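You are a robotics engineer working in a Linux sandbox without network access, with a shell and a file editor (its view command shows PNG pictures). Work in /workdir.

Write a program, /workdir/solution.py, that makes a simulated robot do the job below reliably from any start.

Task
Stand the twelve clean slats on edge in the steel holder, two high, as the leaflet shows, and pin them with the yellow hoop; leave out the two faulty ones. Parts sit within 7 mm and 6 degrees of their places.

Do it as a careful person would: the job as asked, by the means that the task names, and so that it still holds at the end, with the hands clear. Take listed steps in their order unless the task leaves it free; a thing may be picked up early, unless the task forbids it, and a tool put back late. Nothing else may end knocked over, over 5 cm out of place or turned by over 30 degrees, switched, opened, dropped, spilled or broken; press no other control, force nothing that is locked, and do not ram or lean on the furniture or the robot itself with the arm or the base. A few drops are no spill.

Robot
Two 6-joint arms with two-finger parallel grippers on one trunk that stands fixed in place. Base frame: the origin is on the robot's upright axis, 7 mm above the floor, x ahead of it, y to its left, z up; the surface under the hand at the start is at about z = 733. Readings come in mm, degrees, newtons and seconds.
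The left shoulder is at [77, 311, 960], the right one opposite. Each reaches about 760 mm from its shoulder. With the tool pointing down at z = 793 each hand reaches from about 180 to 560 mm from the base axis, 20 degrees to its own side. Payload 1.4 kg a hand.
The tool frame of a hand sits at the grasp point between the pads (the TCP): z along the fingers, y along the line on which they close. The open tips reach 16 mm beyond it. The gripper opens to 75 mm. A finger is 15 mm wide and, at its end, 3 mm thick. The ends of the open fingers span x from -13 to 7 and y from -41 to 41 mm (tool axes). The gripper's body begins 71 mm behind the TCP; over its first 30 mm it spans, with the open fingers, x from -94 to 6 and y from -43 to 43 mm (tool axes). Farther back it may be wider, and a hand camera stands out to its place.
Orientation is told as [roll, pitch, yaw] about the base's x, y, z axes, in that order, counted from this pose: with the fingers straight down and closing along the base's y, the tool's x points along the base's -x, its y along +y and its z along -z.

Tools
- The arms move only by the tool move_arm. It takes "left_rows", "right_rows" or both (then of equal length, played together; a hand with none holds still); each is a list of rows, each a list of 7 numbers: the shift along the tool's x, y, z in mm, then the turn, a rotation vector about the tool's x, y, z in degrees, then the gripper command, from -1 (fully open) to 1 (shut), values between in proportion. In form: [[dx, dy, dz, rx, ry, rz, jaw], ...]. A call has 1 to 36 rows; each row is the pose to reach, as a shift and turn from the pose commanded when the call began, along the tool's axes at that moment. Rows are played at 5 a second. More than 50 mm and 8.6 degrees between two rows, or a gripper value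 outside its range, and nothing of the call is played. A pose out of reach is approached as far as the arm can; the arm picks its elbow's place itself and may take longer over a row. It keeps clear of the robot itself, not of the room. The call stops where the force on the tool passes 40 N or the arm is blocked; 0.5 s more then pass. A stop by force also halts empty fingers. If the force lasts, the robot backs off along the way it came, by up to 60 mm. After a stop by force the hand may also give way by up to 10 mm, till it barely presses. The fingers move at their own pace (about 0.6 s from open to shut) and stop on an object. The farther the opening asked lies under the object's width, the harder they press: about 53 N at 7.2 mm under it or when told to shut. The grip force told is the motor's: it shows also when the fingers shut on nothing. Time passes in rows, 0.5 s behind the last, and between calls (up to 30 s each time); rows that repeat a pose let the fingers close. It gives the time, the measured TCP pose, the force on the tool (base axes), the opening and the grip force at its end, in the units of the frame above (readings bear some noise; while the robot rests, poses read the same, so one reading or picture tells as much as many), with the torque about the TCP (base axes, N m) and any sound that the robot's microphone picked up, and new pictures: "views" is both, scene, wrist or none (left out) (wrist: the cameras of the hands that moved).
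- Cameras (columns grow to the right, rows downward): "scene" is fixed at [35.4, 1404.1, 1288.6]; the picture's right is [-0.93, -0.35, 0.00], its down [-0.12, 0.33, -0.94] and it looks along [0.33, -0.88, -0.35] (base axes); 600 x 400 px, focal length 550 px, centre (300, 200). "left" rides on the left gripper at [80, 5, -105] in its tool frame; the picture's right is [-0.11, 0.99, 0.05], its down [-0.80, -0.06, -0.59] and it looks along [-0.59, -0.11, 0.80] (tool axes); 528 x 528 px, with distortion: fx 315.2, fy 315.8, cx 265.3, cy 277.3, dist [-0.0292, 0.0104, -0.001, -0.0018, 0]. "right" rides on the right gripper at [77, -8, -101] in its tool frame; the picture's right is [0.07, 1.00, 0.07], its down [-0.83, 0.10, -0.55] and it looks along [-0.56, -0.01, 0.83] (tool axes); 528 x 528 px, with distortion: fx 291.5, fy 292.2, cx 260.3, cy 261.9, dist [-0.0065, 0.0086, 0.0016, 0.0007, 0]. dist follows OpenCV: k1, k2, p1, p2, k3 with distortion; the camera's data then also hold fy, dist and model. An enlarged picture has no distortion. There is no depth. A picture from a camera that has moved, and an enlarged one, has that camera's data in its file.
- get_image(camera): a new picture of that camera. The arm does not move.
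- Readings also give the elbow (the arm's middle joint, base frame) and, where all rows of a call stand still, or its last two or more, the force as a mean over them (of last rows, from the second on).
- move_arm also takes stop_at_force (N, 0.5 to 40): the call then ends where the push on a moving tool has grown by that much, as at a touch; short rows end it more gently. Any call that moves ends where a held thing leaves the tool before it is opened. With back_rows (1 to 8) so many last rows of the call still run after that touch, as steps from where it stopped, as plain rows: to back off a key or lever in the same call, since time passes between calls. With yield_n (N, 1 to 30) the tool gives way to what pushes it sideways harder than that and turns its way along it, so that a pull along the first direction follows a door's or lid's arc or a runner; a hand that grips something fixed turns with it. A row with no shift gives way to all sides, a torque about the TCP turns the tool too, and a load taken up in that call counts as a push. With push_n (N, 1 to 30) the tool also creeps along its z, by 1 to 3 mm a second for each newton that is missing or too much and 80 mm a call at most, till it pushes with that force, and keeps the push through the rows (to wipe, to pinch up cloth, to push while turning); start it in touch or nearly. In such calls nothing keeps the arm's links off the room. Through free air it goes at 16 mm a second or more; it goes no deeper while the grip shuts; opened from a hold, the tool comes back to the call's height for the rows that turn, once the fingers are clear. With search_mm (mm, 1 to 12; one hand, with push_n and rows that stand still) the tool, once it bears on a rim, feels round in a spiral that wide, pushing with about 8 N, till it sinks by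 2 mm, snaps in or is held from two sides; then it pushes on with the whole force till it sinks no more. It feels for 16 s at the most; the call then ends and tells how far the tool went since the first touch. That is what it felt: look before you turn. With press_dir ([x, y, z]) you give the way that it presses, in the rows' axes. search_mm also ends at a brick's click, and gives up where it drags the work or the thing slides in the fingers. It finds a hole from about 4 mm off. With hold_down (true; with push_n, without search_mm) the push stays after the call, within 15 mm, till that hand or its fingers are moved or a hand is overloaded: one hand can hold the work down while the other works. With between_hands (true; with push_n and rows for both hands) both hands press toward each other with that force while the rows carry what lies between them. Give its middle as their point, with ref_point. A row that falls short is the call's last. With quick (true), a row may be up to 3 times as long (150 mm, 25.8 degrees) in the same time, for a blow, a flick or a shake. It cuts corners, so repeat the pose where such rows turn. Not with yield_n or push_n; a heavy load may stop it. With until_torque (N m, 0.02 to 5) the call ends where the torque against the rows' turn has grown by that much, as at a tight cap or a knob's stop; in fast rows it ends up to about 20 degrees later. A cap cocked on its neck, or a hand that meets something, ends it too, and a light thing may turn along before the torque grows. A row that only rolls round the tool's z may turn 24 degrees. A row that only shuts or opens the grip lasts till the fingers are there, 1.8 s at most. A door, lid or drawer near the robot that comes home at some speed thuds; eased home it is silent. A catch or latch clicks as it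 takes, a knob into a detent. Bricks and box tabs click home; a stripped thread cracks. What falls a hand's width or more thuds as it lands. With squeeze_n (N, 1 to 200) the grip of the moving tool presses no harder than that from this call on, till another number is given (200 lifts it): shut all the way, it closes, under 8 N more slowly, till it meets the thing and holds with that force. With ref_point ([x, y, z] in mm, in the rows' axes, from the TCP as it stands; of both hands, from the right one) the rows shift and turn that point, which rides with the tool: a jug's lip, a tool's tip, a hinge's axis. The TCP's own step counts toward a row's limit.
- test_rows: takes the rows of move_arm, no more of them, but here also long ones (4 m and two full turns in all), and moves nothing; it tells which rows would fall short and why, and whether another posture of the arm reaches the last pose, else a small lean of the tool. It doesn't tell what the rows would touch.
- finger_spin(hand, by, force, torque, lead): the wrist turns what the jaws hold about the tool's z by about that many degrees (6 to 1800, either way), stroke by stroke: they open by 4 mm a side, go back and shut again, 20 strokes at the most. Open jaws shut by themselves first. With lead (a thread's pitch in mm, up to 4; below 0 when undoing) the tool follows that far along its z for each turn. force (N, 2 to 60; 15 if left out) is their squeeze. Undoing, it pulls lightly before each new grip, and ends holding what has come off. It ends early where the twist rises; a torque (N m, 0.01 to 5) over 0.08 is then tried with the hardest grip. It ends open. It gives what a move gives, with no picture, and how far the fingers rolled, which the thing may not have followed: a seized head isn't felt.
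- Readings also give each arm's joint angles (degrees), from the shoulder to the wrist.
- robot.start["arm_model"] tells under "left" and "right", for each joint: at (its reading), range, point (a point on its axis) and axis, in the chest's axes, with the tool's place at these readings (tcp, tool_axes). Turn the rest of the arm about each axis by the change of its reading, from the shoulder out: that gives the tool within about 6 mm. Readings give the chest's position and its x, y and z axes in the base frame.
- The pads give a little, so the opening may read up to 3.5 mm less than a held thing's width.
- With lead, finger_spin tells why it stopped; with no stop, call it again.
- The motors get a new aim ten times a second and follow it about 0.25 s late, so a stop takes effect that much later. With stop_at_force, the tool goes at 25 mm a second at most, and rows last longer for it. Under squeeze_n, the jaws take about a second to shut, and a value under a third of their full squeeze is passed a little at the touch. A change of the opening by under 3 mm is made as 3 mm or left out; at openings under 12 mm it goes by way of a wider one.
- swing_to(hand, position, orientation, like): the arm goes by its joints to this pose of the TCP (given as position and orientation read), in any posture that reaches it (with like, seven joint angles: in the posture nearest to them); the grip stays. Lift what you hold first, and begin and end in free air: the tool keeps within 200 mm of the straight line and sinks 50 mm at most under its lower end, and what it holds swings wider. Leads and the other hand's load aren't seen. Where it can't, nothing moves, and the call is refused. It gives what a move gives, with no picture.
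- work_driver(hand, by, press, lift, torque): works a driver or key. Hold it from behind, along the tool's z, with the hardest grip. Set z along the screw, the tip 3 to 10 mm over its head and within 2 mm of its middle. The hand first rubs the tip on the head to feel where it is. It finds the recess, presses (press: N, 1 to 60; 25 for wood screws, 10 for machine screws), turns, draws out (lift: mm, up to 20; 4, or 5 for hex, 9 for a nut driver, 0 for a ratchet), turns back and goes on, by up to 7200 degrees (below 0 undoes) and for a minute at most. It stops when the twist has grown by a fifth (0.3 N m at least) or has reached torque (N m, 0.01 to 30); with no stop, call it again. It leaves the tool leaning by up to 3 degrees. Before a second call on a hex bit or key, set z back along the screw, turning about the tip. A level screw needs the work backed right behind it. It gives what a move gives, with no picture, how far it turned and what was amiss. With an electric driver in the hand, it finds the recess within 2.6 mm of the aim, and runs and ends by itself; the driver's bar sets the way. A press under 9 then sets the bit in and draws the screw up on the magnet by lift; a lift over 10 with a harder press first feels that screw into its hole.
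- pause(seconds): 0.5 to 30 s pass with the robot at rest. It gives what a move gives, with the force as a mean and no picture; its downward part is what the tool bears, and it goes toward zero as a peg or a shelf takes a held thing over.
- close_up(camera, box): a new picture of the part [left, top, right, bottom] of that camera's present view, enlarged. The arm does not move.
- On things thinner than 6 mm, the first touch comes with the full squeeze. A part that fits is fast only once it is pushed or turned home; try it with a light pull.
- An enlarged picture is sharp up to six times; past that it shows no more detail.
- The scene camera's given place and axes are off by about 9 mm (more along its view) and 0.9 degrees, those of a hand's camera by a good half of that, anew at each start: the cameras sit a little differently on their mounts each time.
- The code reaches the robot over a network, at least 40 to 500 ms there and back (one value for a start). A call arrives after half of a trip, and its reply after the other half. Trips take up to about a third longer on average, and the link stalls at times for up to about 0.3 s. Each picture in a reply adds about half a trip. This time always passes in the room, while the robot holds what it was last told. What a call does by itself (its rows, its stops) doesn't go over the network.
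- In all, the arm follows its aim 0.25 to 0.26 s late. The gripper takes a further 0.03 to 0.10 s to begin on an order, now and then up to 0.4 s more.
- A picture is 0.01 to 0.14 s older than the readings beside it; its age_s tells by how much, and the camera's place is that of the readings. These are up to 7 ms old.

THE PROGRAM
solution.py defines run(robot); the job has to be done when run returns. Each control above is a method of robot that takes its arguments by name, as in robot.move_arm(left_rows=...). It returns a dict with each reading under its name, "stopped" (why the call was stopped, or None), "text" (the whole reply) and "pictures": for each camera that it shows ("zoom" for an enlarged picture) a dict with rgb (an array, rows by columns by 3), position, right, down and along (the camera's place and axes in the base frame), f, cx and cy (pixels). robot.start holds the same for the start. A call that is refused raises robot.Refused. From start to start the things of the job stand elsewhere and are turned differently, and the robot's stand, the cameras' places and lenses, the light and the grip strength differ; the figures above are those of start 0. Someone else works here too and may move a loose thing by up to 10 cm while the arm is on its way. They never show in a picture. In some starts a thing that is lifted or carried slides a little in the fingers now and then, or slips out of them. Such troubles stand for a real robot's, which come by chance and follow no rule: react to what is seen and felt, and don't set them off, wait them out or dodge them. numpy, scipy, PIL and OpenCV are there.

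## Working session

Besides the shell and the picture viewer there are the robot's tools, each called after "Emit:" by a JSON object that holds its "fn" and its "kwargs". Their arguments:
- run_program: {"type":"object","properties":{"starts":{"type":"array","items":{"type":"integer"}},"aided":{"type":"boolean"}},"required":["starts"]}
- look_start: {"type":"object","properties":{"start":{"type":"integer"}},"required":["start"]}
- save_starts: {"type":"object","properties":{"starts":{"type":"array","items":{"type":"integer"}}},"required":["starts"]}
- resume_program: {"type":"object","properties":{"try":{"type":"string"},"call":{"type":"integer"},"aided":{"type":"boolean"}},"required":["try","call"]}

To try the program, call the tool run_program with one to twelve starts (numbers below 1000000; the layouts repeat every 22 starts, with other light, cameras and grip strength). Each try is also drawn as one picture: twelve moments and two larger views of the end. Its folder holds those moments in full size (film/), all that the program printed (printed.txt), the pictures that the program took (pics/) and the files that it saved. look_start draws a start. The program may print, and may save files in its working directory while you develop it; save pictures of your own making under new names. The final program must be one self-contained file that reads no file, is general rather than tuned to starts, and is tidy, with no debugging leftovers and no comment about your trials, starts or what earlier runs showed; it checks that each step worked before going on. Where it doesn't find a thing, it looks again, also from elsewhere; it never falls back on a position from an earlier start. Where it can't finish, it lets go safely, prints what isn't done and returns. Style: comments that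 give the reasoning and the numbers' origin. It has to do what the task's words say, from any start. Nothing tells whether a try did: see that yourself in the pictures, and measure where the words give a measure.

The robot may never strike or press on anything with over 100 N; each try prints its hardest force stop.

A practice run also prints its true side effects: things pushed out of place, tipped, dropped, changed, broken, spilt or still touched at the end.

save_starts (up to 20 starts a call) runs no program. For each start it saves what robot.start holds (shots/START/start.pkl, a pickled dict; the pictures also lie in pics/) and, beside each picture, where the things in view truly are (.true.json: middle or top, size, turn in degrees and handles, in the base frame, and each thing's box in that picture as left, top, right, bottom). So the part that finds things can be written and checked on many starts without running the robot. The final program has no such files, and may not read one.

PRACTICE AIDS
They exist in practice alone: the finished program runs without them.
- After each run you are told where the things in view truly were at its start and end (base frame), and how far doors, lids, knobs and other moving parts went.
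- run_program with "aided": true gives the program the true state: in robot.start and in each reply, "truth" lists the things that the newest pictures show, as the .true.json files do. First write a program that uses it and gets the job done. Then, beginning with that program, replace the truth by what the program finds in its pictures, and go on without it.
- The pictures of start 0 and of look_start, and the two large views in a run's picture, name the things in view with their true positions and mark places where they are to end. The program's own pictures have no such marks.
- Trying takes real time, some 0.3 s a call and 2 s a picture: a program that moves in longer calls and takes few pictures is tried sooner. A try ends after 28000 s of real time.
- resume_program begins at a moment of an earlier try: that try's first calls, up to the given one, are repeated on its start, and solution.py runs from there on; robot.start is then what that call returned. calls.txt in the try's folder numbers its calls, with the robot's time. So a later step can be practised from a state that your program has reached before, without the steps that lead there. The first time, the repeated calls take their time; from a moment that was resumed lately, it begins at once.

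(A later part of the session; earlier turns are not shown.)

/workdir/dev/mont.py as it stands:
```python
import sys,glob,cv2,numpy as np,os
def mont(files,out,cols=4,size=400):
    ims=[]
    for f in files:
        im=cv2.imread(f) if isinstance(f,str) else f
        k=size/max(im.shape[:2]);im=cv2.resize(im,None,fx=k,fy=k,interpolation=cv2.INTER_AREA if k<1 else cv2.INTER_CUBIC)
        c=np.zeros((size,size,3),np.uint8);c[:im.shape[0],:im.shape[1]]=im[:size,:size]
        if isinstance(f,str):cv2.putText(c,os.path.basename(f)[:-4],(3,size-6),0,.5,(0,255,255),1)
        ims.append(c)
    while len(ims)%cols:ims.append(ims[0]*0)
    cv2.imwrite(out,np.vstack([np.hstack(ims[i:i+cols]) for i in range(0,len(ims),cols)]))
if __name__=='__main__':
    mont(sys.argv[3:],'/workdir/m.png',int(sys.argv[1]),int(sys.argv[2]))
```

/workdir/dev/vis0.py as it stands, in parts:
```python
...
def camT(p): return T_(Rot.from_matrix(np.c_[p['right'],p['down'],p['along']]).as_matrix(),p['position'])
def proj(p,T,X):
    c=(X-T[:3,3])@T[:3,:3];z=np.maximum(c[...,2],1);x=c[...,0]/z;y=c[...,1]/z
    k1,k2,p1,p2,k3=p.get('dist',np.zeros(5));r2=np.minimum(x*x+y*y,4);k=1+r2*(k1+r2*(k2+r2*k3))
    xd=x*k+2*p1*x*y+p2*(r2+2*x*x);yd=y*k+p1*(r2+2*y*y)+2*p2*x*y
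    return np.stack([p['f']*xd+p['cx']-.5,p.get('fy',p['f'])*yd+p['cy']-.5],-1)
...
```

View /workdir/m.png

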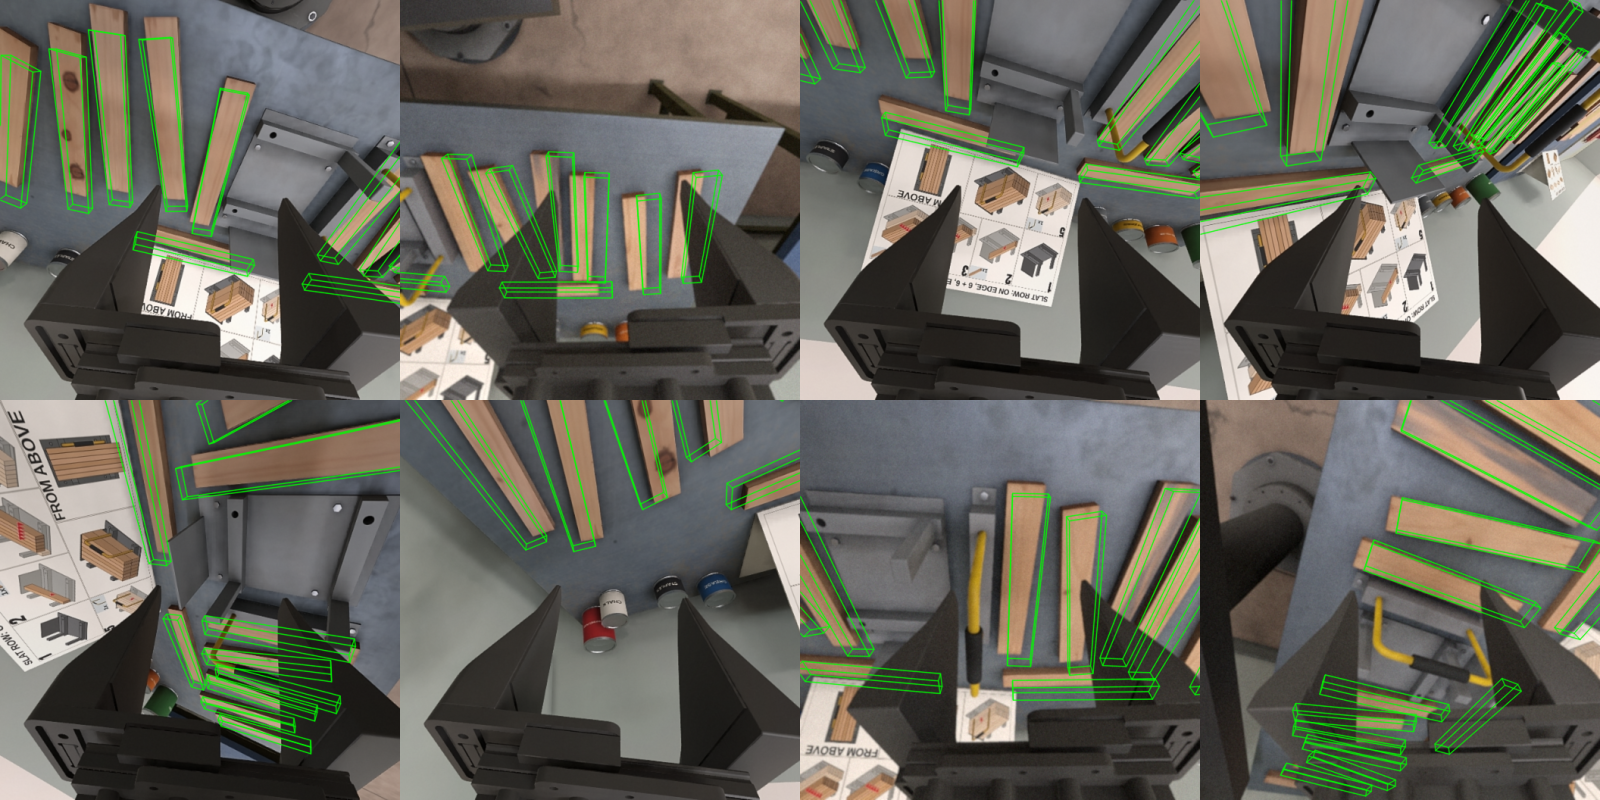

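```bash
cd /workdir; cat > dev/kin.py <<'E'
import numpy as np, cv2, pickle, time
from scipy.spatial.transform import Rotation as Rot
R0=np.diag([-1.,1.,-1.])
HANDS=('left','right')
def rv(v): return cv2.Rodrigues(np.asarray(v,float))[0]
def logr(R): return Rot.from_matrix(R).as_rotvec()
def rpy(o): return Rot.from_euler('xyz',o,degrees=True).as_matrix()@R0
def to_rpy(R): return Rot.from_matrix(R@R0).as_euler('xyz',degrees=True)
def T_(R,p):
    T=np.eye(4);T[:3,:3]=R;T[:3,3]=p;return T
inv=np.linalg.inv
def turn(axis,a):
    a=np.asarray(a,float);T=np.zeros(a.shape+(4,4));i,j=(axis+1)%3,(axis+2)%3
    T[...,3,3]=T[...,axis,axis]=1;T[...,i,i]=T[...,j,j]=np.cos(a);T[...,j,i]=np.sin(a);T[...,i,j]=-np.sin(a);return T
def shift(x=0,y=0,z=0):
    x,y,z=np.broadcast_arrays(x,y,z);T=np.zeros(x.shape+(4,4))+np.eye(4);T[...,0,3]=x;T[...,1,3]=y;T[...,2,3]=z;return T
J6=[0,1,3,4,5,6]
class Kin:
    def __init__(s,h):
        s.side=1 if h=='left' else -1
        s.rng=np.radians([[-148,148],[-88,118],[-88,85],[-88,88],[-88,88],[-118,118]])
    def frames(s,q):
        q=np.asarray(q,float)
        F=[shift(60,300*s.side,919)@turn(2,q[...,0])]
        for off,ax,i in(((20,0,41),1,1),((0,0,264),1,2),((245,0,60),1,3),((74,0,0),2,4),((0,0,0),0,5)):
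            F.append(F[-1]@shift(*off)@turn(ax,q[...,i]))
        F.append(F[-1]@shift(166.3,0,-44)@turn(1,np.pi/2))
        return F
    def fk(s,q): return s.frames(q)[-1]
    def ik(s,T):
        W=T@turn(1,-np.pi/2)@shift(-166.3,0,44)
        x,y,z=W[...,0,3]-60,W[...,1,3]-300*s.side,W[...,2,3]-960
        q1=np.arctan2(y,x);M=turn(2,-q1)@W
        a=np.arctan2(-M[...,2,0],M[...,0,0]);b=np.arcsin(np.clip(M[...,1,0],-1,1));c=np.arctan2(-M[...,1,2],M[...,1,1])
        r=np.hypot(x,y)-20-74*np.cos(a);z=z+74*np.sin(a);l2=np.hypot(245,60)
        ce=(r*r+z*z-264**2-l2**2)/(2*264*l2);e=np.arccos(np.clip(ce,-1,1))
        q2=np.arctan2(r,z)-np.arctan2(l2*np.sin(e),264+l2*np.cos(e));q3=e-np.arctan2(245,60)
        q=np.stack([q1,q2,q3,a-q2-q3,b,c],-1)
        m=np.minimum(np.minimum(q-s.rng[:,0],s.rng[:,1]-q).min(-1),np.where(ce<1,e/3,1-ce))
        return q,np.degrees(m)
def q_of(r,h):
    q=np.array(r[h+'_joint angles'])[J6]-[0,0,90,0,90,0];m=1 if h=='left' else -1
    return np.radians(q*[-m,1,1,1,m,-m])
def pose_of(r,h): return T_(rpy(r[h+'_orientation']),r[h+'_position'])
K={h:Kin(h) for h in HANDS}
class Rig:
    def __init__(s,robot):
        s.robot=robot;s.r=robot.start;s.log=[('start',{},robot.start,None)]
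        s.cmd={h:pose_of(s.r,h) for h in HANDS};s.jaw={'left':-1,'right':-1}
    def call(s,name,**k):
        r=getattr(s.robot,name)(**k)
        if 'left_position' in r:s.r=r
        s.log.append((name,k,r,{h:T.copy() for h,T in s.cmd.items()}))
        if r.get('stopped'):print('STOP',r['stopped'])
        for l in r['text'].split('\n'):
            if not l.startswith(('left_','right_','time','chest')) and 'allow a turn' not in l and 'of its own' not in l:print('   >',l)
        return r
    def move(s,goals,step=40,turn=8,hold=0,line=False,**k):
        for n in range(1,37):
            rows={};ok=True
            for h,T in goals.items():
                t=np.linspace(0,1,n+1)
                if line:
                    d=inv(s.cmd[h])@T;D=np.array([T_(rv(logr(d[:3,:3])*u),d[:3,3]*u) for u in t])
                else:
                    a,b=K[h].ik(s.cmd[h])[0],K[h].ik(T)[0]
                    D=inv(s.cmd[h])@K[h].fk(a+t[:,None]*(b-a))
                S=inv(D[:-1])@D[1:]
                ok&=np.linalg.norm(S[:,:3,3],axis=1).max()<step and np.degrees(np.linalg.norm(logr(S[:,:3,:3]),axis=1)).max()<turn
                v=np.c_[D[1:,:3,3],np.degrees(logr(D[1:,:3,:3])),np.full(n,s.jaw[h])].tolist()
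                rows[h+'_rows']=v+[v[-1]]*hold
            if ok:break
        for h,T in goals.items():
            if K[h].ik(T)[1]<0:print('UNREACHABLE',h,K[h].ik(T))
        s.cmd.update(goals)
        return s.call('move_arm',**rows,**k)
    def save(s): pickle.dump(s.log,open('log.pkl','wb'))
def P(x,y,z,r=0,p=0,w=0): return T_(rpy([r,p,w]),[x,y,z])
E
cat > dev/e2.py <<'E'
def run(robot):
    g=Rig(robot);rng=np.random.default_rng(1)
    home={h:P(260,400*K[h].side,1000) for h in HANDS}
    g.move(home)
    for h in HANDS:
        k=K[h];n=0
        while n<26:
            T=P(rng.uniform(200,520),k.side*rng.uniform(0,550),rng.uniform(860,1030),rng.uniform(-45,45),rng.uniform(-35,25),rng.uniform(-90,90))
            if k.ik(T)[1]<4 or (T[2,3]<970 and n<16) or (n>=16 and (T[2,3]>930 or abs(T[1,3])<330)):continue
            C=T@[80,0,-105,1];d=T@[-.3,0,.95,0];X=C+d*(745-C[2])/d[2]
            if not(380<X[0]<600 and -50<X[1]*k.side<520 and d[2]<-.6):continue
            r=g.move({h:T},views='wrist',hold=1);n+=1
        g.move({h:home[h]})
        for j in (0,1,-1):
            g.jaw[h]=j;g.move({h:home[h]},hold=3,views='wrist')
    g.save()
E
cat dev/kin.py dev/e2.py > solution.py; cd dev; python3 -c "
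from kin import *
L=pickle.load(open('../runs/005_start0/log.pkl','rb'))
for n,k,r,c in L[3::6]:
  for h in HANDS: print(np.degrees(K[h].ik(pose_of(r,h))[0]-q_of(r,h)).round(2))
"
```

```text
[ 0.02 -0.05  0.03  0.03 -0.02  0.02]
[ 0.05  0.2  -0.32  0.19 -0.05  0.03]
[ 0.02 -0.05  0.03  0.03 -0.02  0.02]
[-0.   -0.07  0.07 -0.08 -0.01  0.02]
[ 0.09 -0.04  0.02  0.03 -0.02 -0.01]
[-0.07 -0.    0.02 -0.04  0.08 -0.09]
[-0.09 -0.02 -0.04  0.06  0.03 -0.06]
[-0.07 -0.    0.02 -0.04  0.08 -0.09]
[ 0.04  0.    0.01 -0.02 -0.08  0.06]
[-0.07 -0.    0.02 -0.04  0.08 -0.09]
```

Emit:
{"fn": "run_program", "kwargs": {"starts": [0,3,4,21], "aided": true}}

```text
start 0: the program ran to its end; ended at 179 s after 61 calls; force stops 0; side effects: none; picture: runs/006_start0/film.png
truly, at the start (base frame, mm): clean slat middle [461.0, 176.0, 742.0], turned -7.0 degrees; clean slat middle [492.0, 266.0, 742.0], turned 3.0 degrees; clean slat middle [518.0, 409.0, 742.0], turned -7.0 degrees; clean slat middle [572.0, 521.0, 742.0], turned 2.0 degrees; clean slat middle [533.0, 618.0, 742.0], turned 1.0 degrees; clean slat middle [414.0, -125.0, 742.0], turned -5.0 degrees; clean slat middle [357.0, -212.0, 742.0], turned 7.0 degrees; clean slat middle [356.0, -304.0, 742.0], turned -3.0 degrees; clean slat middle [390.0, -490.0, 742.0], turned -24.0 degrees; clean slat middle [319.0, -574.0, 742.0], turned -15.0 degrees; clean slat middle [697.0, 283.0, 742.0], turned -93.0 degrees; clean slat middle [631.0, -150.0, 742.0], turned 79.0 degrees; yellow keeper hoop middle [444.0, 128.0, 816.0], turned -99.0 degrees; blue-grey slat middle [474.0, 351.0, 742.0], turned -8.0 degrees; knot-ridden slat middle [382.0, -380.0, 742.0], turned -9.0 degrees
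truly, at the end (base frame, mm): clean slat middle [461.0, 176.0, 742.0], turned -7.0 degrees; clean slat middle [492.0, 266.0, 742.0], turned 3.0 degrees; clean slat middle [518.0, 409.0, 742.0], turned -7.0 degrees; clean slat middle [572.0, 521.0, 742.0], turned 2.0 degrees; clean slat middle [533.0, 618.0, 742.0], turned 1.0 degrees; clean slat middle [414.0, -125.0, 742.0], turned -5.0 degrees; clean slat middle [357.0, -212.0, 742.0], turned 7.0 degrees; clean slat middle [356.0, -304.0, 742.0], turned -3.0 degrees; clean slat middle [390.0, -490.0, 742.0], turned -24.0 degrees; clean slat middle [319.0, -574.0, 742.0], turned -15.0 degrees; clean slat middle [697.0, 283.0, 742.0], turned -93.0 degrees; clean slat middle [631.0, -150.0, 742.0], turned 79.0 degrees; yellow keeper hoop middle [444.0, 128.0, 816.0], turned -99.0 degrees; knot-ridden slat middle [382.0, -380.0, 742.0], turned -9.0 degrees; blue-grey slat middle [474.0, 351.0, 742.0], turned -8.0 degrees

start 3: the program ran to its end; ended at 172 s after 61 calls; force stops 0; side effects: none; picture: runs/006_start3/film.png
truly, at the start (base frame, mm): clean slat middle [482.0, 185.0, 752.0], turned 0.0 degrees; clean slat middle [474.0, 264.0, 752.0], turned -1.0 degrees; clean slat middle [514.0, 415.0, 752.0], turned 5.0 degrees; clean slat middle [501.0, 492.0, 752.0], turned 0.0 degrees; clean slat middle [494.0, 612.0, 752.0], turned 162.0 degrees; clean slat middle [500.0, -164.0, 752.0], turned -5.0 degrees; clean slat middle [502.0, -240.0, 752.0], turned -2.0 degrees; clean slat middle [490.0, -330.0, 752.0], turned 1.0 degrees; clean slat middle [560.0, -489.0, 752.0], turned -1.0 degrees; clean slat middle [470.0, -613.0, 752.0], turned -177.0 degrees; clean slat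 middle [725.0, 334.0, 752.0], turned -91.0 degrees; clean slat middle [706.0, -87.0, 752.0], turned 96.0 degrees; yellow keeper hoop middle [496.0, 116.0, 830.0], turned -89.0 degrees; blue-grey slat middle [489.0, 340.0, 752.0], turned 2.0 degrees; knot-ridden slat middle [516.0, -405.0, 752.0], turned 4.0 degrees
truly, at the end (base frame, mm): clean slat middle [482.0, 185.0, 752.0], turned 0.0 degrees; clean slat middle [474.0, 264.0, 752.0], turned -1.0 degrees; clean slat middle [514.0, 415.0, 752.0], turned 5.0 degrees; clean slat middle [501.0, 492.0, 752.0], turned 0.0 degrees; clean slat middle [494.0, 612.0, 752.0], turned 162.0 degrees; clean slat middle [500.0, -164.0, 752.0], turned -5.0 degrees; clean slat middle [502.0, -240.0, 752.0], turned -2.0 degrees; clean slat middle [490.0, -330.0, 752.0], turned 1.0 degrees; clean slat middle [560.0, -489.0, 752.0], turned -1.0 degrees; clean slat middle [470.0, -613.0, 752.0], turned -177.0 degrees; clean slat middle [725.0, 334.0, 752.0], turned -91.0 degrees; clean slat middle [706.0, -87.0, 752.0], turned 96.0 degrees; yellow keeper hoop middle [496.0, 116.0, 830.0], turned -89.0 degrees; blue-grey slat middle [489.0, 340.0, 752.0], turned 2.0 degrees; knot-ridden slat middle [516.0, -405.0, 752.0], turned 4.0 degrees

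start 4: the program ran to its end; ended at 191 s after 61 calls; force stops 0; side effects: none; picture: runs/006_start4/film.png
truly, at the start (base frame, mm): clean slat middle [498.0, 213.0, 754.0], turned -2.0 degrees; clean slat middle [478.0, 289.0, 754.0], turned 0.0 degrees; clean slat middle [486.0, 437.0, 754.0], turned 0.0 degrees; clean slat middle [508.0, 534.0, 754.0], turned 9.0 degrees; clean slat middle [531.0, 642.0, 754.0], turned -175.0 degrees; clean slat middle [484.0, -161.0, 754.0], turned 3.0 degrees; clean slat middle [485.0, -227.0, 754.0], turned 2.0 degrees; clean slat middle [507.0, -295.0, 754.0], turned 4.0 degrees; clean slat middle [467.0, -455.0, 754.0], turned -8.0 degrees; clean slat middle [509.0, -572.0, 754.0], turned 14.0 degrees; clean slat middle [743.0, 358.0, 754.0], turned -90.0 degrees; clean slat middle [706.0, -233.0, 754.0], turned -86.0 degrees; yellow keeper hoop middle [485.0, 138.0, 832.0], turned -90.0 degrees; knot-ridden slat middle [496.0, -373.0, 754.0], turned -1.0 degrees; blue-grey slat middle [483.0, 363.0, 754.0], turned 1.0 degrees
truly, at the end (base frame, mm): clean slat middle [498.0, 213.0, 754.0], turned -2.0 degrees; clean slat middle [478.0, 289.0, 754.0], turned 0.0 degrees; clean slat middle [486.0, 437.0, 754.0], turned 0.0 degrees; clean slat middle [508.0, 534.0, 754.0], turned 9.0 degrees; clean slat middle [531.0, 642.0, 754.0], turned -175.0 degrees; clean slat middle [484.0, -161.0, 754.0], turned 3.0 degrees; clean slat middle [485.0, -227.0, 754.0], turned 2.0 degrees; clean slat middle [507.0, -295.0, 754.0], turned 4.0 degrees; clean slat middle [467.0, -455.0, 754.0], turned -8.0 degrees; clean slat middle [509.0, -572.0, 754.0], turned 14.0 degrees; clean slat middle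 [743.0, 358.0, 754.0], turned -90.0 degrees; clean slat middle [706.0, -233.0, 754.0], turned -86.0 degrees; yellow keeper hoop middle [485.0, 138.0, 832.0], turned -90.0 degrees; blue-grey slat middle [483.0, 363.0, 754.0], turned 1.0 degrees; knot-ridden slat middle [496.0, -373.0, 754.0], turned -1.0 degrees

start 21: the program ran to its end; ended at 212 s after 61 calls; force stops 0; side effects: none; picture: runs/006_start21/film.png
truly, at the start (base frame, mm): clean slat middle [439.0, 171.0, 753.0], turned -7.0 degrees; clean slat middle [432.0, 247.0, 753.0], turned -2.0 degrees; clean slat middle [424.0, 406.0, 753.0], turned 5.0 degrees; clean slat middle [450.0, 521.0, 753.0], turned -7.0 degrees; clean slat middle [476.0, 627.0, 753.0], turned 10.0 degrees; clean slat middle [453.0, -170.0, 753.0], turned -13.0 degrees; clean slat middle [417.0, -259.0, 753.0], turned -1.0 degrees; clean slat middle [414.0, -330.0, 753.0], turned 0.0 degrees; clean slat middle [431.0, -510.0, 753.0], turned -17.0 degrees; clean slat middle [400.0, -604.0, 753.0], turned 166.0 degrees; clean slat middle [657.0, 221.0, 753.0], turned -91.0 degrees; clean slat middle [639.0, -357.0, 753.0], turned -95.0 degrees; yellow keeper hoop middle [436.0, 105.0, 831.0], turned -92.0 degrees; knot-ridden slat middle [433.0, -407.0, 753.0], turned -3.0 degrees; blue-grey slat middle [444.0, 329.0, 753.0], turned 1.0 degrees
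truly, at the end (base frame, mm): clean slat middle [439.0, 171.0, 753.0], turned -7.0 degrees; clean slat middle [432.0, 247.0, 753.0], turned -2.0 degrees; clean slat middle [424.0, 406.0, 753.0], turned 5.0 degrees; clean slat middle [450.0, 521.0, 753.0], turned -7.0 degrees; clean slat middle [476.0, 627.0, 753.0], turned 10.0 degrees; clean slat middle [453.0, -170.0, 753.0], turned -13.0 degrees; clean slat middle [417.0, -259.0, 753.0], turned -1.0 degrees; clean slat middle [414.0, -330.0, 753.0], turned 0.0 degrees; clean slat middle [431.0, -510.0, 753.0], turned -17.0 degrees; clean slat middle [400.0, -604.0, 753.0], turned 166.0 degrees; clean slat middle [657.0, 221.0, 753.0], turned -91.0 degrees; clean slat middle [639.0, -357.0, 753.0], turned -95.0 degrees; yellow keeper hoop middle [436.0, 105.0, 831.0], turned -92.0 degrees; knot-ridden slat middle [433.0, -407.0, 753.0], turned -3.0 degrees; blue-grey slat middle [444.0, 329.0, 753.0], turned 1.0 degrees
```

```bash
cd /workdir/dev; cat > a3.py <<'E'
from vis0 import *
import sys
def gmask(ps):
    mx=np.percentile(np.array([cv2.GaussianBlur(p['rgb'],(0,0),1.5).max(-1) for p in ps]),90,axis=0)
    t,_=cv2.threshold(mx.astype(np.uint8),0,255,cv2.THRESH_OTSU)
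    m=(mx<t).astype(np.uint8);m[:200]=0
    m=cv2.morphologyEx(m,cv2.MORPH_OPEN,np.ones((3,3)))
    m[440:]=1
    return cv2.dilate(m,np.ones((21,21)))>0
def samp(im,u): return cv2.remap(im,u[...,0].astype('f4').reshape(len(u),-1),u[...,1].astype('f4').reshape(len(u),-1),cv2.INTER_LINEAR,borderMode=cv2.BORDER_REPLICATE)
def inside(u,m,T,X):
    ok=(u>6).all(-1)&(u<521).all(-1)&((X-T[:3,3])@T[:3,2]>30);i=np.clip(u,0,527).astype(int)
    return ok&~m[i[...,1],i[...,0]]
LP=np.array([(x,s*.5,0,s) for s in(-1,1) for x in np.linspace(-.46,.46,12)]+[(s*.5,y,s,0) for s in(-1,1) for y in(-.3,-.1,.1,.3)])
def pts(S,Ls,W,z):
    c,s=np.cos(S[:,2:3]),np.sin(S[:,2:3]);x,y=LP[:,0]*Ls,LP[:,1]*W
    X=np.stack([S[:,:1]+c*x-s*y,S[:,1:2]+s*x+c*y,z+0*c*x],-1).reshape(-1,3)
    N=np.stack([c*LP[:,2]-s*LP[:,3],s*LP[:,2]+c*LP[:,3],0*c*x],-1).reshape(-1,3)
    return X,N
def dT(v): return T_(rv(np.radians(v[3:])),v[:3])
def measure(p,T,X,N,m,R):
    u=proj(p,T,X);t=proj(p,T,X+np.cross(N,[0,0,1]))-u;n=np.c_[t[:,1],-t[:,0]];n/=np.linalg.norm(n,axis=1)[:,None]+1e-9
    sc=((proj(p,T,X+N)-u)*n).sum(1);n*=np.sign(sc)[:,None]
    i=np.nonzero(inside(u,m,T,X)&(abs(sc)>.25))[0];u,n=u[i],n[i]
    s=np.arange(-R-2,R+2.01,.5);tt=np.c_[n[:,1],-n[:,0]]
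    pr=sum(samp(p['F'],u[:,None]+n[:,None]*s[:,None]+k*tt[:,None]) for k in(-2,-1,0,1,2))/5
    v=pr[...,0]-.3*pr[...,2]
    g=-ndimage.gaussian_filter1d(v,1.6,axis=1,order=1);j=g[:,3:-3].argmax(1)+3;a=np.arange(len(j))
    g0,g1,g2=g[a,j-1],g[a,j],g[a,j+1];d=s[j]+.25*(g0-g2)/np.minimum(g0-2*g1+g2,-1e-6)
    c=pr[a,np.maximum(j-5,0)]
    ok=(g1>4)&(g1>=g0)&(g1>=g2)&(c[:,0]>1.15*c[:,2])
    return i[ok],(u+n*d[:,None])[ok],n[ok]
def solve(run):
    L=pickle.load(open(f'../runs/{run}/log.pkl','rb'))
    tr=[t for t in L[0][2]['truth'] if 'slat' in t['name']]
    S0=np.array([[*t['centre'][:2],np.radians(t['yaw'])] for t in tr]);Ls=tr[0]['size'][0];W=Ls*.15;z=(tr[0]['centre'][2]+sum(tr[0]['foot_top_z']))/3+Ls/300*9.5
    V=[]
    for h in HANDS:
        E=[(i,e) for i,e in enumerate(L) if i and h in e[2].get('pictures',{})][:26]
        m=gmask([e[2]['pictures'][h] for i,e in E])
        X,N=pts(S0,Ls,W,z)
        for i,e in E:
            p=e[2]['pictures'][h];p['F']=p['rgb'].astype('f4');T0=camT(p)
            w=cv2.GaussianBlur(np.clip(p['F'][...,0]-p['F'][...,2],0,60),(0,0),2)
            best=(-1,None)
            for a in np.arange(-7,7.1,1):
              for b in np.arange(-7,7.1,1):
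                for c in (-3,0,3):
                    T=T0@dT([0,0,0,a,b,c]);u1,u2=proj(p,T,X-5*N),proj(p,T,X+6*N);ok=inside(u1,m,T,X)
                    if ok.sum()<5:continue
                    sc=(samp(w,u1[ok])-samp(w,u2[ok])).sum()
                    if sc>best[0]:best=(sc,T)
            T=best[1]
            for R in(10,8,6,4,3):
                k,u,n=measure(p,T,X,N,m,R)
                f=lambda v:np.r_[((proj(p,T@dT(v),X[k])-u)*n).sum(1),v[:3]/20]
                T=T@dT(least_squares(f,np.zeros(6),loss='cauchy',f_scale=R/4).x)
            V.append(dict(h=h,i=i,p=p,T=T,T0=T0,m=m,tool=pose_of(e[2],h),q=q_of(e[2],h),qprev=q_of(L[i-1][2],h),cmd=e[3][h]))
    S=S0.copy();Wd=W
    for it in range(6):
        X,N=pts(S,Ls,Wd,z);nS=S.size;n_=nS+1+6*len(V);H=np.zeros((n_,n_));b=np.zeros(n_)
        w0=np.tile([1/.3,1/.3,1/.005],len(S))**2;H[range(nS),range(nS)]+=w0;b[:nS]+=w0*(S-S0).ravel()
        dX=[pts(S+np.eye(3)[j]*1e-4,Ls,Wd,z)[0] for j in range(3)]+[pts(S,Ls,Wd+1e-4,z)[0]]
        for vi,v in enumerate(V):
            p,T=v['p'],v['T'];k,u,n=measure(p,T,X,N,v['m'],2.5)
            f=lambda T,X:((proj(p,T,X[k])-u)*n).sum(1)
            r=f(T,X);J=np.zeros((len(k),n_))
            for j in range(3):J[np.arange(len(k)),k//len(LP)*3+j]=(f(T,dX[j])-r)*1e4
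            J[:,nS]=(f(T,dX[3])-r)*1e4
            for j in range(6):J[:,nS+1+6*vi+j]=(f(T@dT(np.eye(6)[j]*1e-4),X)-r)*1e4
            w=1/(1+(r/.5)**2)/.4**2;H+=J.T@(J*w[:,None]);b+=J.T@(w*r);v['n']=len(k);v['res']=np.median(abs(r))
        C=np.linalg.inv(H+1e-3*np.eye(n_));d=-C@b;S+=d[:nS].reshape(-1,3);Wd+=d[nS]
        for vi,v in enumerate(V):
            a=nS+1+6*vi;v['T']=v['T']@dT(d[a:a+6]);v['H']=H[a:a+6,a:a+6]
    print(run,Ls,Wd,Wd/Ls*300)
    for v in V:del v['p']['F']
    pickle.dump((V,S,Ls,Wd,z),open(f'{run}.pkl','wb'))
    return V
if __name__=='__main__':
  for run in sys.argv[1:]:
    V=solve(run)
    if run.endswith('t0'):
      for v in V[::2]:
        Tt=v['T']@inv(v['T0'])@v['tool'];D=inv(v['tool'])@Tt
        print(v['h'][0],v['n'],round(v['res'],2),np.degrees(v['q']).round(),D[:3,3].round(1),np.degrees(logr(D[:3,:3])).round(1))
E
export OMP_NUM_THREADS=1 OPENBLAS_NUM_THREADS=1; time (python3 a3.py 006_start0 006_start3 & python3 a3.py 006_start4 006_start21; wait)
```

```text
006_start0 287.0 43.09094858439481 45.0428033983221
l 183 0.16 [ 14. -28.  34.  57.  -3. -42.] [-6.1  3.4 -5.1] [-1.1 -3.4 -2.1]
l 163 0.12 [ 27.  24. -16.  74. -19. -29.] [-3.1  3.1 -1.7] [-2.1 -2.9 -1.3]
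l 139 0.17 [ -6.  37. -31.  78. -27.  16.] [-0.9 -1.3 -1.2] [-3.5 -1.1 -1. ]
l 102 0.09 [-13.  12.  11.  49. -27. -47.] [-0.1  0.2 -1.4] [-1.3 -3.3 -1.2]
l 152 0.19 [ -2.  14.   2.  69. -34.  12.] [ 0.9  0.9 -1. ] [-3.5 -1.2 -0.9]
l 179 0.14 [ 16.  -5.  12.  64. -14. -15.] [-2.7  4.3 -4.2] [-2.5 -2.7 -1.8]
l 173 0.15 [-12.   7.   8.  69.   4. -92.] [-2.4 -0.8 -5.4] [ 1.3 -2.6 -2. ]
l 146 0.13 [-41.   4.  12.  74.  27.  45.] [-3.2 -0.3 -8. ] [-3.8 -0.5 -3.3]
l 106 0.16 [ 38.  62. -45.  75. -37. -29.] [-3.6  5.   1.3] [-2.6 -2.6 -1.2]
l 65 0.14 [  1.  40. -14.  79.   3.  66.] [-1.2  1.3 -3.4] [-3.8  0.6 -2.3]
l 111 0.09 [ 63.  13.  25.  40. -42. -22.] [-4.3  6.5 -1.7] [-2.8 -2.1 -1.2]
l 138 0.15 [ 24.  45. -19.  61. -35.  95.] [ 0.  -2.8 -1.7] [-1.3  2.  -1.1]
l 137 0.11 [ 29. -11.  56.  12.  -7. 113.] [ 1.1 -2.  -7.9] [-1.4  1.7 -1.9]
r 132 0.08 [ -9.  12.  -2.  73.  -9. -29.] [ 0.1 -8.6 -4.2] [ 3.  -1.5 -2.5]
r 126 0.07 [ 18.  -9.  15.  81. -32.  54.] [-1.5 -4.6 -5.5] [-0.8 -3.3 -1.4]
r 133 0.07 [-38.  14.  -6.  81.  18.  36.] [ -4.  -12.5  -0.4] [ 0.6 -3.  -4.1]
r 136 0.1 [ -7.  24. -15.  77.  -3. -96.] [ 0.1 -6.7 -6.1] [ 2.5  2.  -2.7]
r 138 0.08 [-47.  -5.  12.  66.  30. -31.] [  2.2 -12.5  -6.3] [ 2.5 -0.6 -4.3]
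r 142 0.11 [-18.  25. -14.  80.  -9. -59.] [ 0.5 -8.1 -3.7] [ 3.4  0.1 -2.9]
r 157 0.09 [ -2. -18.  22.  65. -10.   6.] [-2.  -7.1 -6.5] [ 1.6 -3.1 -2.7]
r 122 0.07 [-19. -24.  27.  58.   3.  58.] [-4.5 -7.7 -5.9] [-1.  -3.1 -3. ]
r 60 0.07 [-14.   3.  43.   4.  -9. -88.] [  0.3 -10.9 -11.4] [ 2.7  1.1 -2.5]
r 81 0.06 [  1.  22.   6.  49. -28.  81.] [-1.9 -6.  -5.1] [-1.9 -2.3 -1.8]
r 63 0.07 [-10.  18.   8.  46. -17.  29.] [-1.3 -6.9 -5.1] [ 0.3 -3.2 -2.5]
r 61 0.1 [-12.  12.  25.  30. -10. -40.] [ 0.5 -9.4 -7.1] [ 2.9 -0.9 -2.5]
r 78 0.12 [-44.  18.  30.  27.  37.  24.] [ -0.3 -12.   -2.2] [ 1.3 -2.2 -4.5]
006_start3 304.0 45.57821679021367 44.978503411395074
006_start4 308.0 46.14299909418547 44.944479637193645
006_start21 308.0 46.099823181044336 44.90242517634188
real	0m13.097s
user	0m25.006s
sys	0m0.702s
```

```bash
cd /workdir/dev; cat > a4.py <<'E'
from vis0 import *
from a3 import dT
MASS=[(1,1.3,(0,0,130)),(2,1.0,(125,0,55)),(3,.45,(60,0,35)),(4,.4,(0,0,0)),(5,.7,(85,0,0))]
def torque(h,q):
    F=K[h].frames(q);ax=[2,1,1,1,2,0];t=np.zeros(6)
    for l,m,c in MASS:
        c=(F[l]@[*c,1])[:3]
        for j in range(l+1):t[j]+=np.cross(c-F[j][:3,3],[0,0,-9.81e-3*m])@F[j][:3,ax[j]]
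    return t
G=dict(off=(6,3),mount=(6,[4,4,4,.5,.5,.5]),flex=(6,1),back=(6,.5),gback=(6,.5),gain=(6,2),base=(6,[5,5,5,1,1,1]),ecc=(12,1),dq=(6,1))
def model(v,p):
    h=v['h'];q=v['q'];z=np.zeros(6)
    d=p['off']+p.get('flex',z)*v['tau']+p.get('back',z)*np.sign(q-v['qprev'])+p.get('gback',z)*np.tanh(v['tau']/.1)+p.get('gain',z)*q+p.get('dq',z)*v['dq']
    if 'ecc' in p:d=d+p['ecc'][:6]*np.sin(q)+p['ecc'][6:]*np.cos(q)
    B=shift(60,300*K[h].side,919)
    return B@dT(p.get('base',z))@inv(B)@K[h].fk(q+np.radians(d))@v['rest']@dT(p['mount'])
def fit(V,names,show=False):
    sg=np.concatenate([np.ones(G[n][0])*G[n][1] for n in names])
    def un(x):
        p={};i=0
        for n in names:p[n]=x[i:i+G[n][0]];i+=G[n][0]
        return p
    def err(x):
        p=un(x);D=np.array([inv(v['T'])@model(v,p) for v in V]);return np.c_[D[:,:3,3],np.degrees(logr(D[:,:3,:3]))]
    Ws=np.array([np.linalg.cholesky(inv(inv(v['H']+1e-4*np.eye(6))+np.diag([.3]*3+[.05]*3)**2)).T for v in V])
    f=lambda x:np.r_[np.einsum('nij,nj->ni',Ws,err(x)).ravel(),x/sg]
    s=least_squares(f,np.zeros(len(sg)),loss='soft_l1',f_scale=2,max_nfev=8)
    print('  ',names[2:],'cost',round(s.cost),'med',np.median(abs(err(s.x)),0))
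    if show:
        for n,x in un(s.x).items():print('       ',n,x)
    return un(s.x),err(s.x)
def load(run,h):
    V=[v for v in pickle.load(open(run+'.pkl','rb'))[0] if v['h']==h and v['n']>55 and v['res']<.3]
    for v in V:v['tau']=torque(h,v['q']);v['rest']=inv(K[h].fk(v['q']))@v['T0'];v['dq']=np.degrees(K[h].ik(v['cmd'])[0]-v['q'])
    return V
if __name__=='__main__':
  for run in('006_start0','006_start3'):
    for h in HANDS:
        V=load(run,h);print(run,h,len(V))
        for ex in([],['flex'],['back'],['gain'],['base'],['ecc'],['flex','base']):fit(V,['off','mount']+ex)
        fit(V,['off','mount','flex','back','gback','gain','base'],True)
E
export OMP_NUM_THREADS=1 OPENBLAS_NUM_THREADS=1; time python3 a4.py
```

```text
006_start0 left 26
   [] cost 777 med [2.22 1.67 1.5  0.16 0.12 0.11]
   ['flex'] cost 843 med [2.16 1.36 1.49 0.12 0.16 0.16]
   ['back'] cost 685 med [1.89 1.6  1.49 0.12 0.1  0.09]
   ['gain'] cost 498 med [1.89 1.11 0.84 0.17 0.12 0.09]
   ['base'] cost 423 med [0.89 1.   0.8  0.1  0.08 0.1 ]
   ['ecc'] cost 484 med [1.76 1.08 0.76 0.18 0.13 0.1 ]
   ['flex', 'base'] cost 982 med [1.85 1.55 1.24 0.18 0.22 0.3 ]
   ['flex', 'back', 'gback', 'gain', 'base'] cost 660 med [1.22 1.46 0.81 0.19 0.12 0.07]
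        off [-0.23 -0.56  0.25 -0.89  2.35 -2.02]
        mount [-0.76  0.41  0.07 -0.63  0.72  0.21]
        flex [ 0.   -0.03  0.01 -0.15  0.2   0.  ]
        back [-0.11  0.21 -0.04 -0.2  -0.06  0.  ]
        gback [-0.   -0.53  0.24  0.31  0.21 -0.  ]
        gain [ 0.42  0.57 -0.   -0.29 -0.37  0.06]
        base [-1.33 -0.79 -0.17 -0.09 -0.07 -0.22]
006_start0 right 24
   [] cost 697 med [1.73 1.37 1.19 0.19 0.06 0.13]
   ['flex'] cost 1187 med [2.04 4.04 2.5  0.26 0.3  0.22]
   ['back'] cost 819 med [1.87 1.83 2.1  0.1  0.11 0.1 ]
   ['gain'] cost 603 med [1.81 1.24 0.84 0.16 0.25 0.15]
   ['base'] cost 375 med [0.79 1.29 0.81 0.13 0.1  0.13]
   ['ecc'] cost 715 med [1.12 1.46 0.99 0.21 0.22 0.15]
   ['flex', 'base'] cost 449 med [1.13 0.95 0.47 0.11 0.16 0.16]
   ['flex', 'back', 'gback', 'gain', 'base'] cost 1172 med [2.54 4.05 2.08 0.25 0.25 0.1 ]
        off [ 0.23 -0.4   0.01 -0.3  -1.48 -1.6 ]
        mount [-0.34 -0.15 -0.17 -0.07 -0.01 -1.05]
        flex [-0.    0.06 -0.03  0.07  0.1  -0.  ]
        back [-0.12  0.    0.11  0.01 -0.06 -0.1 ]
        gback [-0.   -0.4   0.01 -0.25  0.29  0.  ]
        gain [ 0.18  0.31 -0.13 -0.59 -0.18  0.11]
        base [-0.29 -0.16 -0.04 -0.38 -0.53  0.24]
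006_start3 left 26
   [] cost 753 med [1.18 1.41 0.98 0.3  0.15 0.2 ]
   ['flex'] cost 460 med [0.54 0.92 0.59 0.26 0.14 0.17]
   ['back'] cost 726 med [1.34 1.69 1.1  0.34 0.09 0.2 ]
   ['gain'] cost 755 med [1.51 1.56 0.75 0.31 0.12 0.25]
   ['base'] cost 693 med [1.78 1.35 1.22 0.16 0.1  0.13]
   ['ecc'] cost 425 med [0.84 0.9  0.35 0.2  0.11 0.17]
   ['flex', 'base'] cost 678 med [1.86 1.51 0.76 0.17 0.11 0.13]
   ['flex', 'back', 'gback', 'gain', 'base'] cost 349 med [1.24 1.32 0.65 0.09 0.04 0.04]
        off [ 0.09  0.15 -0.08  0.46 -0.05 -1.04]
        mount [ 0.16 -0.91 -1.13 -0.22  1.13 -1.27]
        flex [ 0.    0.11 -0.03  0.39  0.05 -0.  ]
        back [-0.16 -0.12 -0.04  0.01 -0.05 -0.04]
        gback [-0.    0.14 -0.08  0.21  0.22  0.  ]
        gain [ 0.03 -0.22  0.14  0.09 -0.09  0.04]
        base [-0.06 -0.16  0.13 -0.   -1.26  0.09]
006_start3 right 26
   [] cost 510 med [0.94 1.04 1.05 0.14 0.13 0.1 ]
   ['flex'] cost 429 med [1.18 0.9  0.67 0.12 0.15 0.1 ]
   ['back'] cost 485 med [1.1  0.96 1.24 0.14 0.12 0.09]
   ['gain'] cost 485 med [1.28 1.06 0.8  0.14 0.17 0.13]
   ['base'] cost 250 med [0.66 0.51 0.37 0.09 0.08 0.12]
   ['ecc'] cost 427 med [0.86 0.95 0.54 0.12 0.17 0.12]
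   ['flex', 'base'] cost 164 med [0.38 0.35 0.27 0.05 0.1  0.11]
   ['flex', 'back', 'gback', 'gain', 'base'] cost 272 med [1.05 0.97 0.86 0.05 0.07 0.06]
        off [-0.14 -0.24  0.15 -1.41  0.55  0.75]
        mount [ 0.76  0.79  3.29 -0.2   0.75 -0.99]
        flex [ 0.    0.03  0.24  0.03 -0.08 -0.  ]
        back [-0.16 -0.03 -0.05 -0.07 -0.06 -0.04]
        gback [-0.   -0.21  0.13 -1.07  0.17 -0.  ]
        gain [ 0.02  0.14 -0.28 -0.02  0.16 -0.  ]
        base [-1.06 -0.26 -1.42  0.11 -0.64 -0.14]
real	0m14.980s
user	0m14.898s
sys	0m0.076s
```

```bash
cd /workdir/dev; python3 - <<'E'
s=open('a4.py').read()
s=s.replace("""    s=least_squares(f,np.zeros(len(sg)),loss='soft_l1',f_scale=2,max_nfev=8)
""","""    x=np.zeros(len(sg))
    for it in range(2):
        r=f(x);J=np.array([(f(x+1e-3*e)-r)*1e3 for e in np.eye(len(x))]).T;w=np.ones(len(r))
        for k in range(10):
            d=-np.linalg.solve(J.T@(J*w[:,None]),J.T@(w*r));e=r+J@d;w=1/np.sqrt(1+(e/2)**2);w[-len(x):]=1
        x=x+d
    class s:pass
    s.x=x;s.cost=(4*(np.sqrt(1+(e/2)**2)-1)).sum()
""")
open('a4.py','w').write(s)
E
export OMP_NUM_THREADS=1 OPENBLAS_NUM_THREADS=1; time python3 a4.py
```

```text
006_start0 left 26
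   [] cost 649 med [2.2  1.94 1.49 0.12 0.1  0.11]
   ['flex'] cost 444 med [1.44 1.01 0.85 0.14 0.11 0.08]
   ['back'] cost 560 med [1.62 1.82 1.42 0.14 0.07 0.07]
   ['gain'] cost 462 med [1.72 1.39 0.94 0.19 0.11 0.08]
   ['base'] cost 245 med [0.33 0.47 0.36 0.1  0.08 0.09]
   ['ecc'] cost 444 med [1.55 1.35 0.81 0.15 0.13 0.1 ]
   ['flex', 'base'] cost 166 med [0.31 0.29 0.37 0.06 0.09 0.1 ]
   ['flex', 'back', 'gback', 'gain', 'base'] cost 45 med [0.23 0.26 0.14 0.03 0.02 0.02]
        off [-0.73 -0.72  0.92 -1.77  2.61 -2.59]
        mount [-0.75  2.25 -0.75 -0.55  0.69  0.43]
        flex [ 0.    0.07 -0.14  0.29  0.36  0.  ]
        back [-0.14 -0.05 -0.03 -0.04 -0.05 -0.05]
        gback [ 0.   -0.02  0.03  0.18  0.11  0.  ]
        gain [-0.02 -0.24 -0.   -0.03 -0.08 -0.01]
        base [-6.06 -0.87 -0.69 -0.26 -0.22 -0.08]
006_start0 right 24
   [] cost 662 med [1.51 1.57 1.33 0.09 0.08 0.14]
   ['flex'] cost 534 med [1.65 1.18 0.9  0.14 0.21 0.11]
   ['back'] cost 605 med [1.43 1.57 1.39 0.13 0.09 0.08]
   ['gain'] cost 527 med [1.56 1.32 1.16 0.16 0.19 0.14]
   ['base'] cost 191 med [0.36 0.4  0.44 0.13 0.1  0.11]
   ['ecc'] cost 503 med [1.44 1.45 1.13 0.15 0.2  0.16]
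   ['flex', 'base'] cost 158 med [0.4  0.3  0.39 0.05 0.1  0.13]
   ['flex', 'back', 'gback', 'gain', 'base'] cost 36 med [0.25 0.18 0.27 0.03 0.02 0.02]
        off [ 0.58  0.97 -0.89 -2.63 -2.21 -2.63]
        mount [-4.47 -1.39  1.24 -0.16 -0.15  0.05]
        flex [ 0.   -0.04  0.12  0.06 -0.09  0.  ]
        back [-0.16 -0.05 -0.03 -0.02 -0.03 -0.03]
        gback [ 0.    0.03 -0.02  0.15  0.16  0.  ]
        gain [-0.05  0.6   0.11 -0.07 -0.3  -0.02]
        base [-11.59   3.99   3.59   0.03  -0.59   0.07]
006_start3 left 26
   [] cost 497 med [0.53 0.75 0.53 0.24 0.14 0.2 ]
   ['flex'] cost 445 med [0.54 0.86 0.43 0.23 0.14 0.16]
   ['back'] cost 413 med [0.37 0.75 0.31 0.22 0.13 0.25]
   ['gain'] cost 420 med [0.74 0.79 0.4  0.24 0.13 0.21]
   ['base'] cost 271 med [0.46 0.63 0.48 0.11 0.08 0.12]
   ['ecc'] cost 413 med [0.78 0.81 0.35 0.22 0.11 0.17]
   ['flex', 'base'] cost 188 med [0.42 0.5  0.32 0.06 0.1  0.09]
   ['flex', 'back', 'gback', 'gain', 'base'] cost 50 med [0.27 0.41 0.15 0.04 0.03 0.03]
        off [ 0.06  1.1  -1.7   0.68 -0.01 -2.58]
        mount [ 4.13 -3.22 -4.13 -0.37  0.18 -0.19]
        flex [0.   0.06 0.19 0.08 0.15 0.  ]
        back [-0.15 -0.05 -0.    0.01 -0.05 -0.04]
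        gback [ 0.    0.03 -0.05  0.17  0.11  0.  ]
        gain [-0.03 -0.02  0.16 -0.07 -0.21  0.01]
        base [ 0.78  0.85  0.98 -0.05 -1.2   0.01]
006_start3 right 26
   [] cost 509 med [0.94 1.04 1.05 0.14 0.13 0.1 ]
   ['flex'] cost 429 med [1.18 0.9  0.67 0.12 0.15 0.1 ]
   ['back'] cost 463 med [0.89 1.   0.96 0.15 0.12 0.08]
   ['gain'] cost 433 med [1.02 0.99 0.68 0.15 0.18 0.13]
   ['base'] cost 221 med [0.22 0.45 0.34 0.09 0.08 0.13]
   ['ecc'] cost 421 med [0.99 0.99 0.62 0.11 0.16 0.12]
   ['flex', 'base'] cost 164 med [0.38 0.35 0.26 0.05 0.1  0.11]
   ['flex', 'back', 'gback', 'gain', 'base'] cost 31 med [0.16 0.16 0.14 0.02 0.02 0.02]
        off [-0.19 -0.17  0.07 -1.65  0.55 -0.28]
        mount [ 2.93 -2.    8.91 -0.27  0.15 -0.04]
        flex [0.   0.09 0.03 0.22 0.34 0.  ]
        back [-0.16 -0.02 -0.03 -0.03 -0.06 -0.05]
        gback [ 0.   -0.    0.    0.14  0.13  0.  ]
        gain [-0.04 -0.55 -0.16 -0.16  0.03 -0.01]
        base [-6.04 -0.   -0.58  0.01 -0.84 -0.02]
real	0m4.283s
user	0m4.208s
sys	0m0.072s
```

```bash
cd /workdir/dev; cat > a5.py <<'E'
from a4 import *
Ps=[]
for run in('006_start0','006_start3','006_start4','006_start21'):
    for h in HANDS:
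        V=load(run,h)
        p,e=fit(V,['off','mount','flex','back','gback','base']);Ps.append(p)
        o=[]
        for j in range(6):
            W=[v for v in V if abs(v['q'][j]-v['qprev'][j])>.04]
            A=np.array([[np.sign(v['q'][j]-v['qprev'][j]),v['tau'][j],abs(v['tau'][j])*np.sign(v['q'][j]-v['qprev'][j])] for v in W]);y=np.array([v['dq'][j] for v in W])
            c=np.linalg.solve(A.T@A+.3*np.eye(3),A.T@y);o.append([*c,np.std(y-A@c)])
        print('     fric',*np.array(o).T)
for n in Ps[0]:
    A=np.array([p[n] for p in Ps])
    if n in('off','base','mount'):print(n);print(A)
    else:print(n,A.mean(0),A.std(0))
print(np.array([v['tau'] for v in V]).mean(0),np.array([v['tau'] for v in V]).std(0))
E
export OMP_NUM_THREADS=1 OPENBLAS_NUM_THREADS=1; python3 a5.py
```

```text
   ['flex', 'back', 'gback', 'base'] cost 46 med [0.24 0.25 0.14 0.03 0.02 0.02]
     fric [0.18 0.28 0.54 0.35 0.41 0.51] [ 0.   -0.02 -0.   -0.03 -0.42 -0.  ] [ 0.    0.05  0.   -0.12  0.21  0.  ] [0.23 0.25 0.38 0.27 0.13 0.25]
   ['flex', 'back', 'gback', 'base'] cost 40 med [0.25 0.23 0.27 0.03 0.02 0.02]
     fric [0.26 0.01 0.   0.1  0.39 0.42] [ 0.    0.01 -0.02  0.09 -0.29  0.  ] [ 0.    0.08  0.08  0.46  0.25 -0.  ] [0.22 0.3  0.4  0.24 0.15 0.2 ]
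   ['flex', 'back', 'gback', 'base'] cost 56 med [0.33 0.35 0.15 0.03 0.02 0.03]
     fric [ 0.24  0.39 -0.59  0.14  0.4   0.45] [ 0.   -0.02 -0.01  0.3  -0.15  0.  ] [0.   0.02 0.17 0.38 0.39 0.  ] [0.17 0.29 0.69 0.4  0.16 0.18]
   ['flex', 'back', 'gback', 'base'] cost 35 med [0.25 0.15 0.13 0.02 0.02 0.02]
     fric [ 0.34  0.43 -0.06  0.18  0.45  0.39] [ 0.   -0.01 -0.    0.05 -0.16 -0.  ] [0.   0.02 0.11 0.44 0.21 0.  ] [0.19 0.22 0.32 0.32 0.14 0.28]
   ['flex', 'back', 'gback', 'base'] cost 81 med [0.28 0.44 0.25 0.06 0.03 0.03]
     fric [0.23 0.4  0.23 0.3  0.37 0.48] [ 0.    0.   -0.01 -0.   -0.32  0.  ] [ 0.    0.03  0.07  0.28  0.31 -0.  ] [0.23 0.22 0.37 0.31 0.14 0.27]
   ['flex', 'back', 'gback', 'base'] cost 37 med [0.28 0.16 0.15 0.03 0.02 0.01]
     fric [ 0.19  0.29 -0.16  0.33  0.45  0.38] [ 0.   -0.01  0.03 -0.27 -0.19  0.  ] [ 0.    0.04  0.13  0.07 -0.04 -0.  ] [0.21 0.25 0.32 0.2  0.13 0.21]
   ['flex', 'back', 'gback', 'base'] cost 48 med [0.22 0.21 0.1  0.05 0.02 0.03]
     fric [ 0.22  0.25 -0.16  0.17  0.44  0.45] [ 0.   -0.01 -0.01  0.04 -0.05  0.  ] [0.   0.04 0.11 0.35 0.33 0.  ] [0.23 0.26 0.38 0.3  0.15 0.25]
   ['flex', 'back', 'gback', 'base'] cost 36 med [0.26 0.24 0.17 0.03 0.04 0.02]
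     fric [ 0.27  0.25 -0.05  0.28  0.4   0.43] [ 0.   -0.01  0.02 -0.36 -0.43  0.  ] [ 0.    0.05  0.09  0.08  0.04 -0.  ] [0.18 0.28 0.47 0.3  0.2  0.21]
off
[[-0.73 -0.57  0.82 -1.84  2.62 -2.58]
 [ 0.59  0.52 -0.2  -2.83 -2.22 -2.63]
 [ 0.07  1.18 -1.26  0.49  0.01 -2.58]
 [-0.18  0.07 -0.08 -1.92  0.55 -0.27]
 [ 0.44  0.24  0.02 -4.79 -1.61  1.56]
 [-0.05  0.04 -0.42  0.28  0.25 -1.29]
 [-0.12  0.05 -0.53 -3.61 -0.12  2.36]
 [ 0.25  0.47 -0.15  0.84 -0.75 -1.13]]
mount
[[ -0.76   2.23  -0.72  -0.55   0.68   0.42]
 [ -4.47  -1.25   1.07  -0.16  -0.14   0.05]
 [  4.06  -3.14  -4.25  -0.37   0.16  -0.19]
 [  2.89  -2.12   9.14  -0.26   0.16  -0.04]
 [  2.04  -0.79   5.02  -0.03  -0.09  -0.12]
 [ -0.54  -0.31 -18.8   -0.84   0.02   0.01]
 [  0.33   3.61   9.98  -0.42  -0.48  -0.28]
 [ -5.64  -0.03  -6.32   0.24   0.02   0.2 ]]
flex [0.   0.04 0.04 0.26 0.44 0.  ] [0.   0.01 0.06 0.05 0.08 0.  ]
back [-0.16 -0.04 -0.02 -0.02 -0.05 -0.05] [0.01 0.02 0.02 0.02 0.01 0.01]
gback [ 0.    0.01 -0.01  0.22  0.13  0.  ] [0.   0.01 0.02 0.14 0.01 0.  ]
base
[[ -5.96  -0.9   -0.53  -0.26  -0.23  -0.08]
 [-11.33   3.98   3.69   0.04  -0.57   0.07]
 [  0.99   0.84   0.91  -0.07  -1.2    0.01]
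 [ -5.99  -0.07   0.1    0.    -0.84  -0.02]
 [-19.27   0.59   3.29   0.    -0.64   0.05]
 [  1.64   0.44  -0.54   0.05  -0.48  -0.01]
 [-15.78  -1.19   1.85   0.15  -0.37  -0.01]
 [  6.9    0.34  -1.55   0.12  -1.19   0.03]]
[0.   6.86 5.54 0.54 0.02 0.  ] [0.   2.04 0.25 0.29 0.18 0.  ]
```

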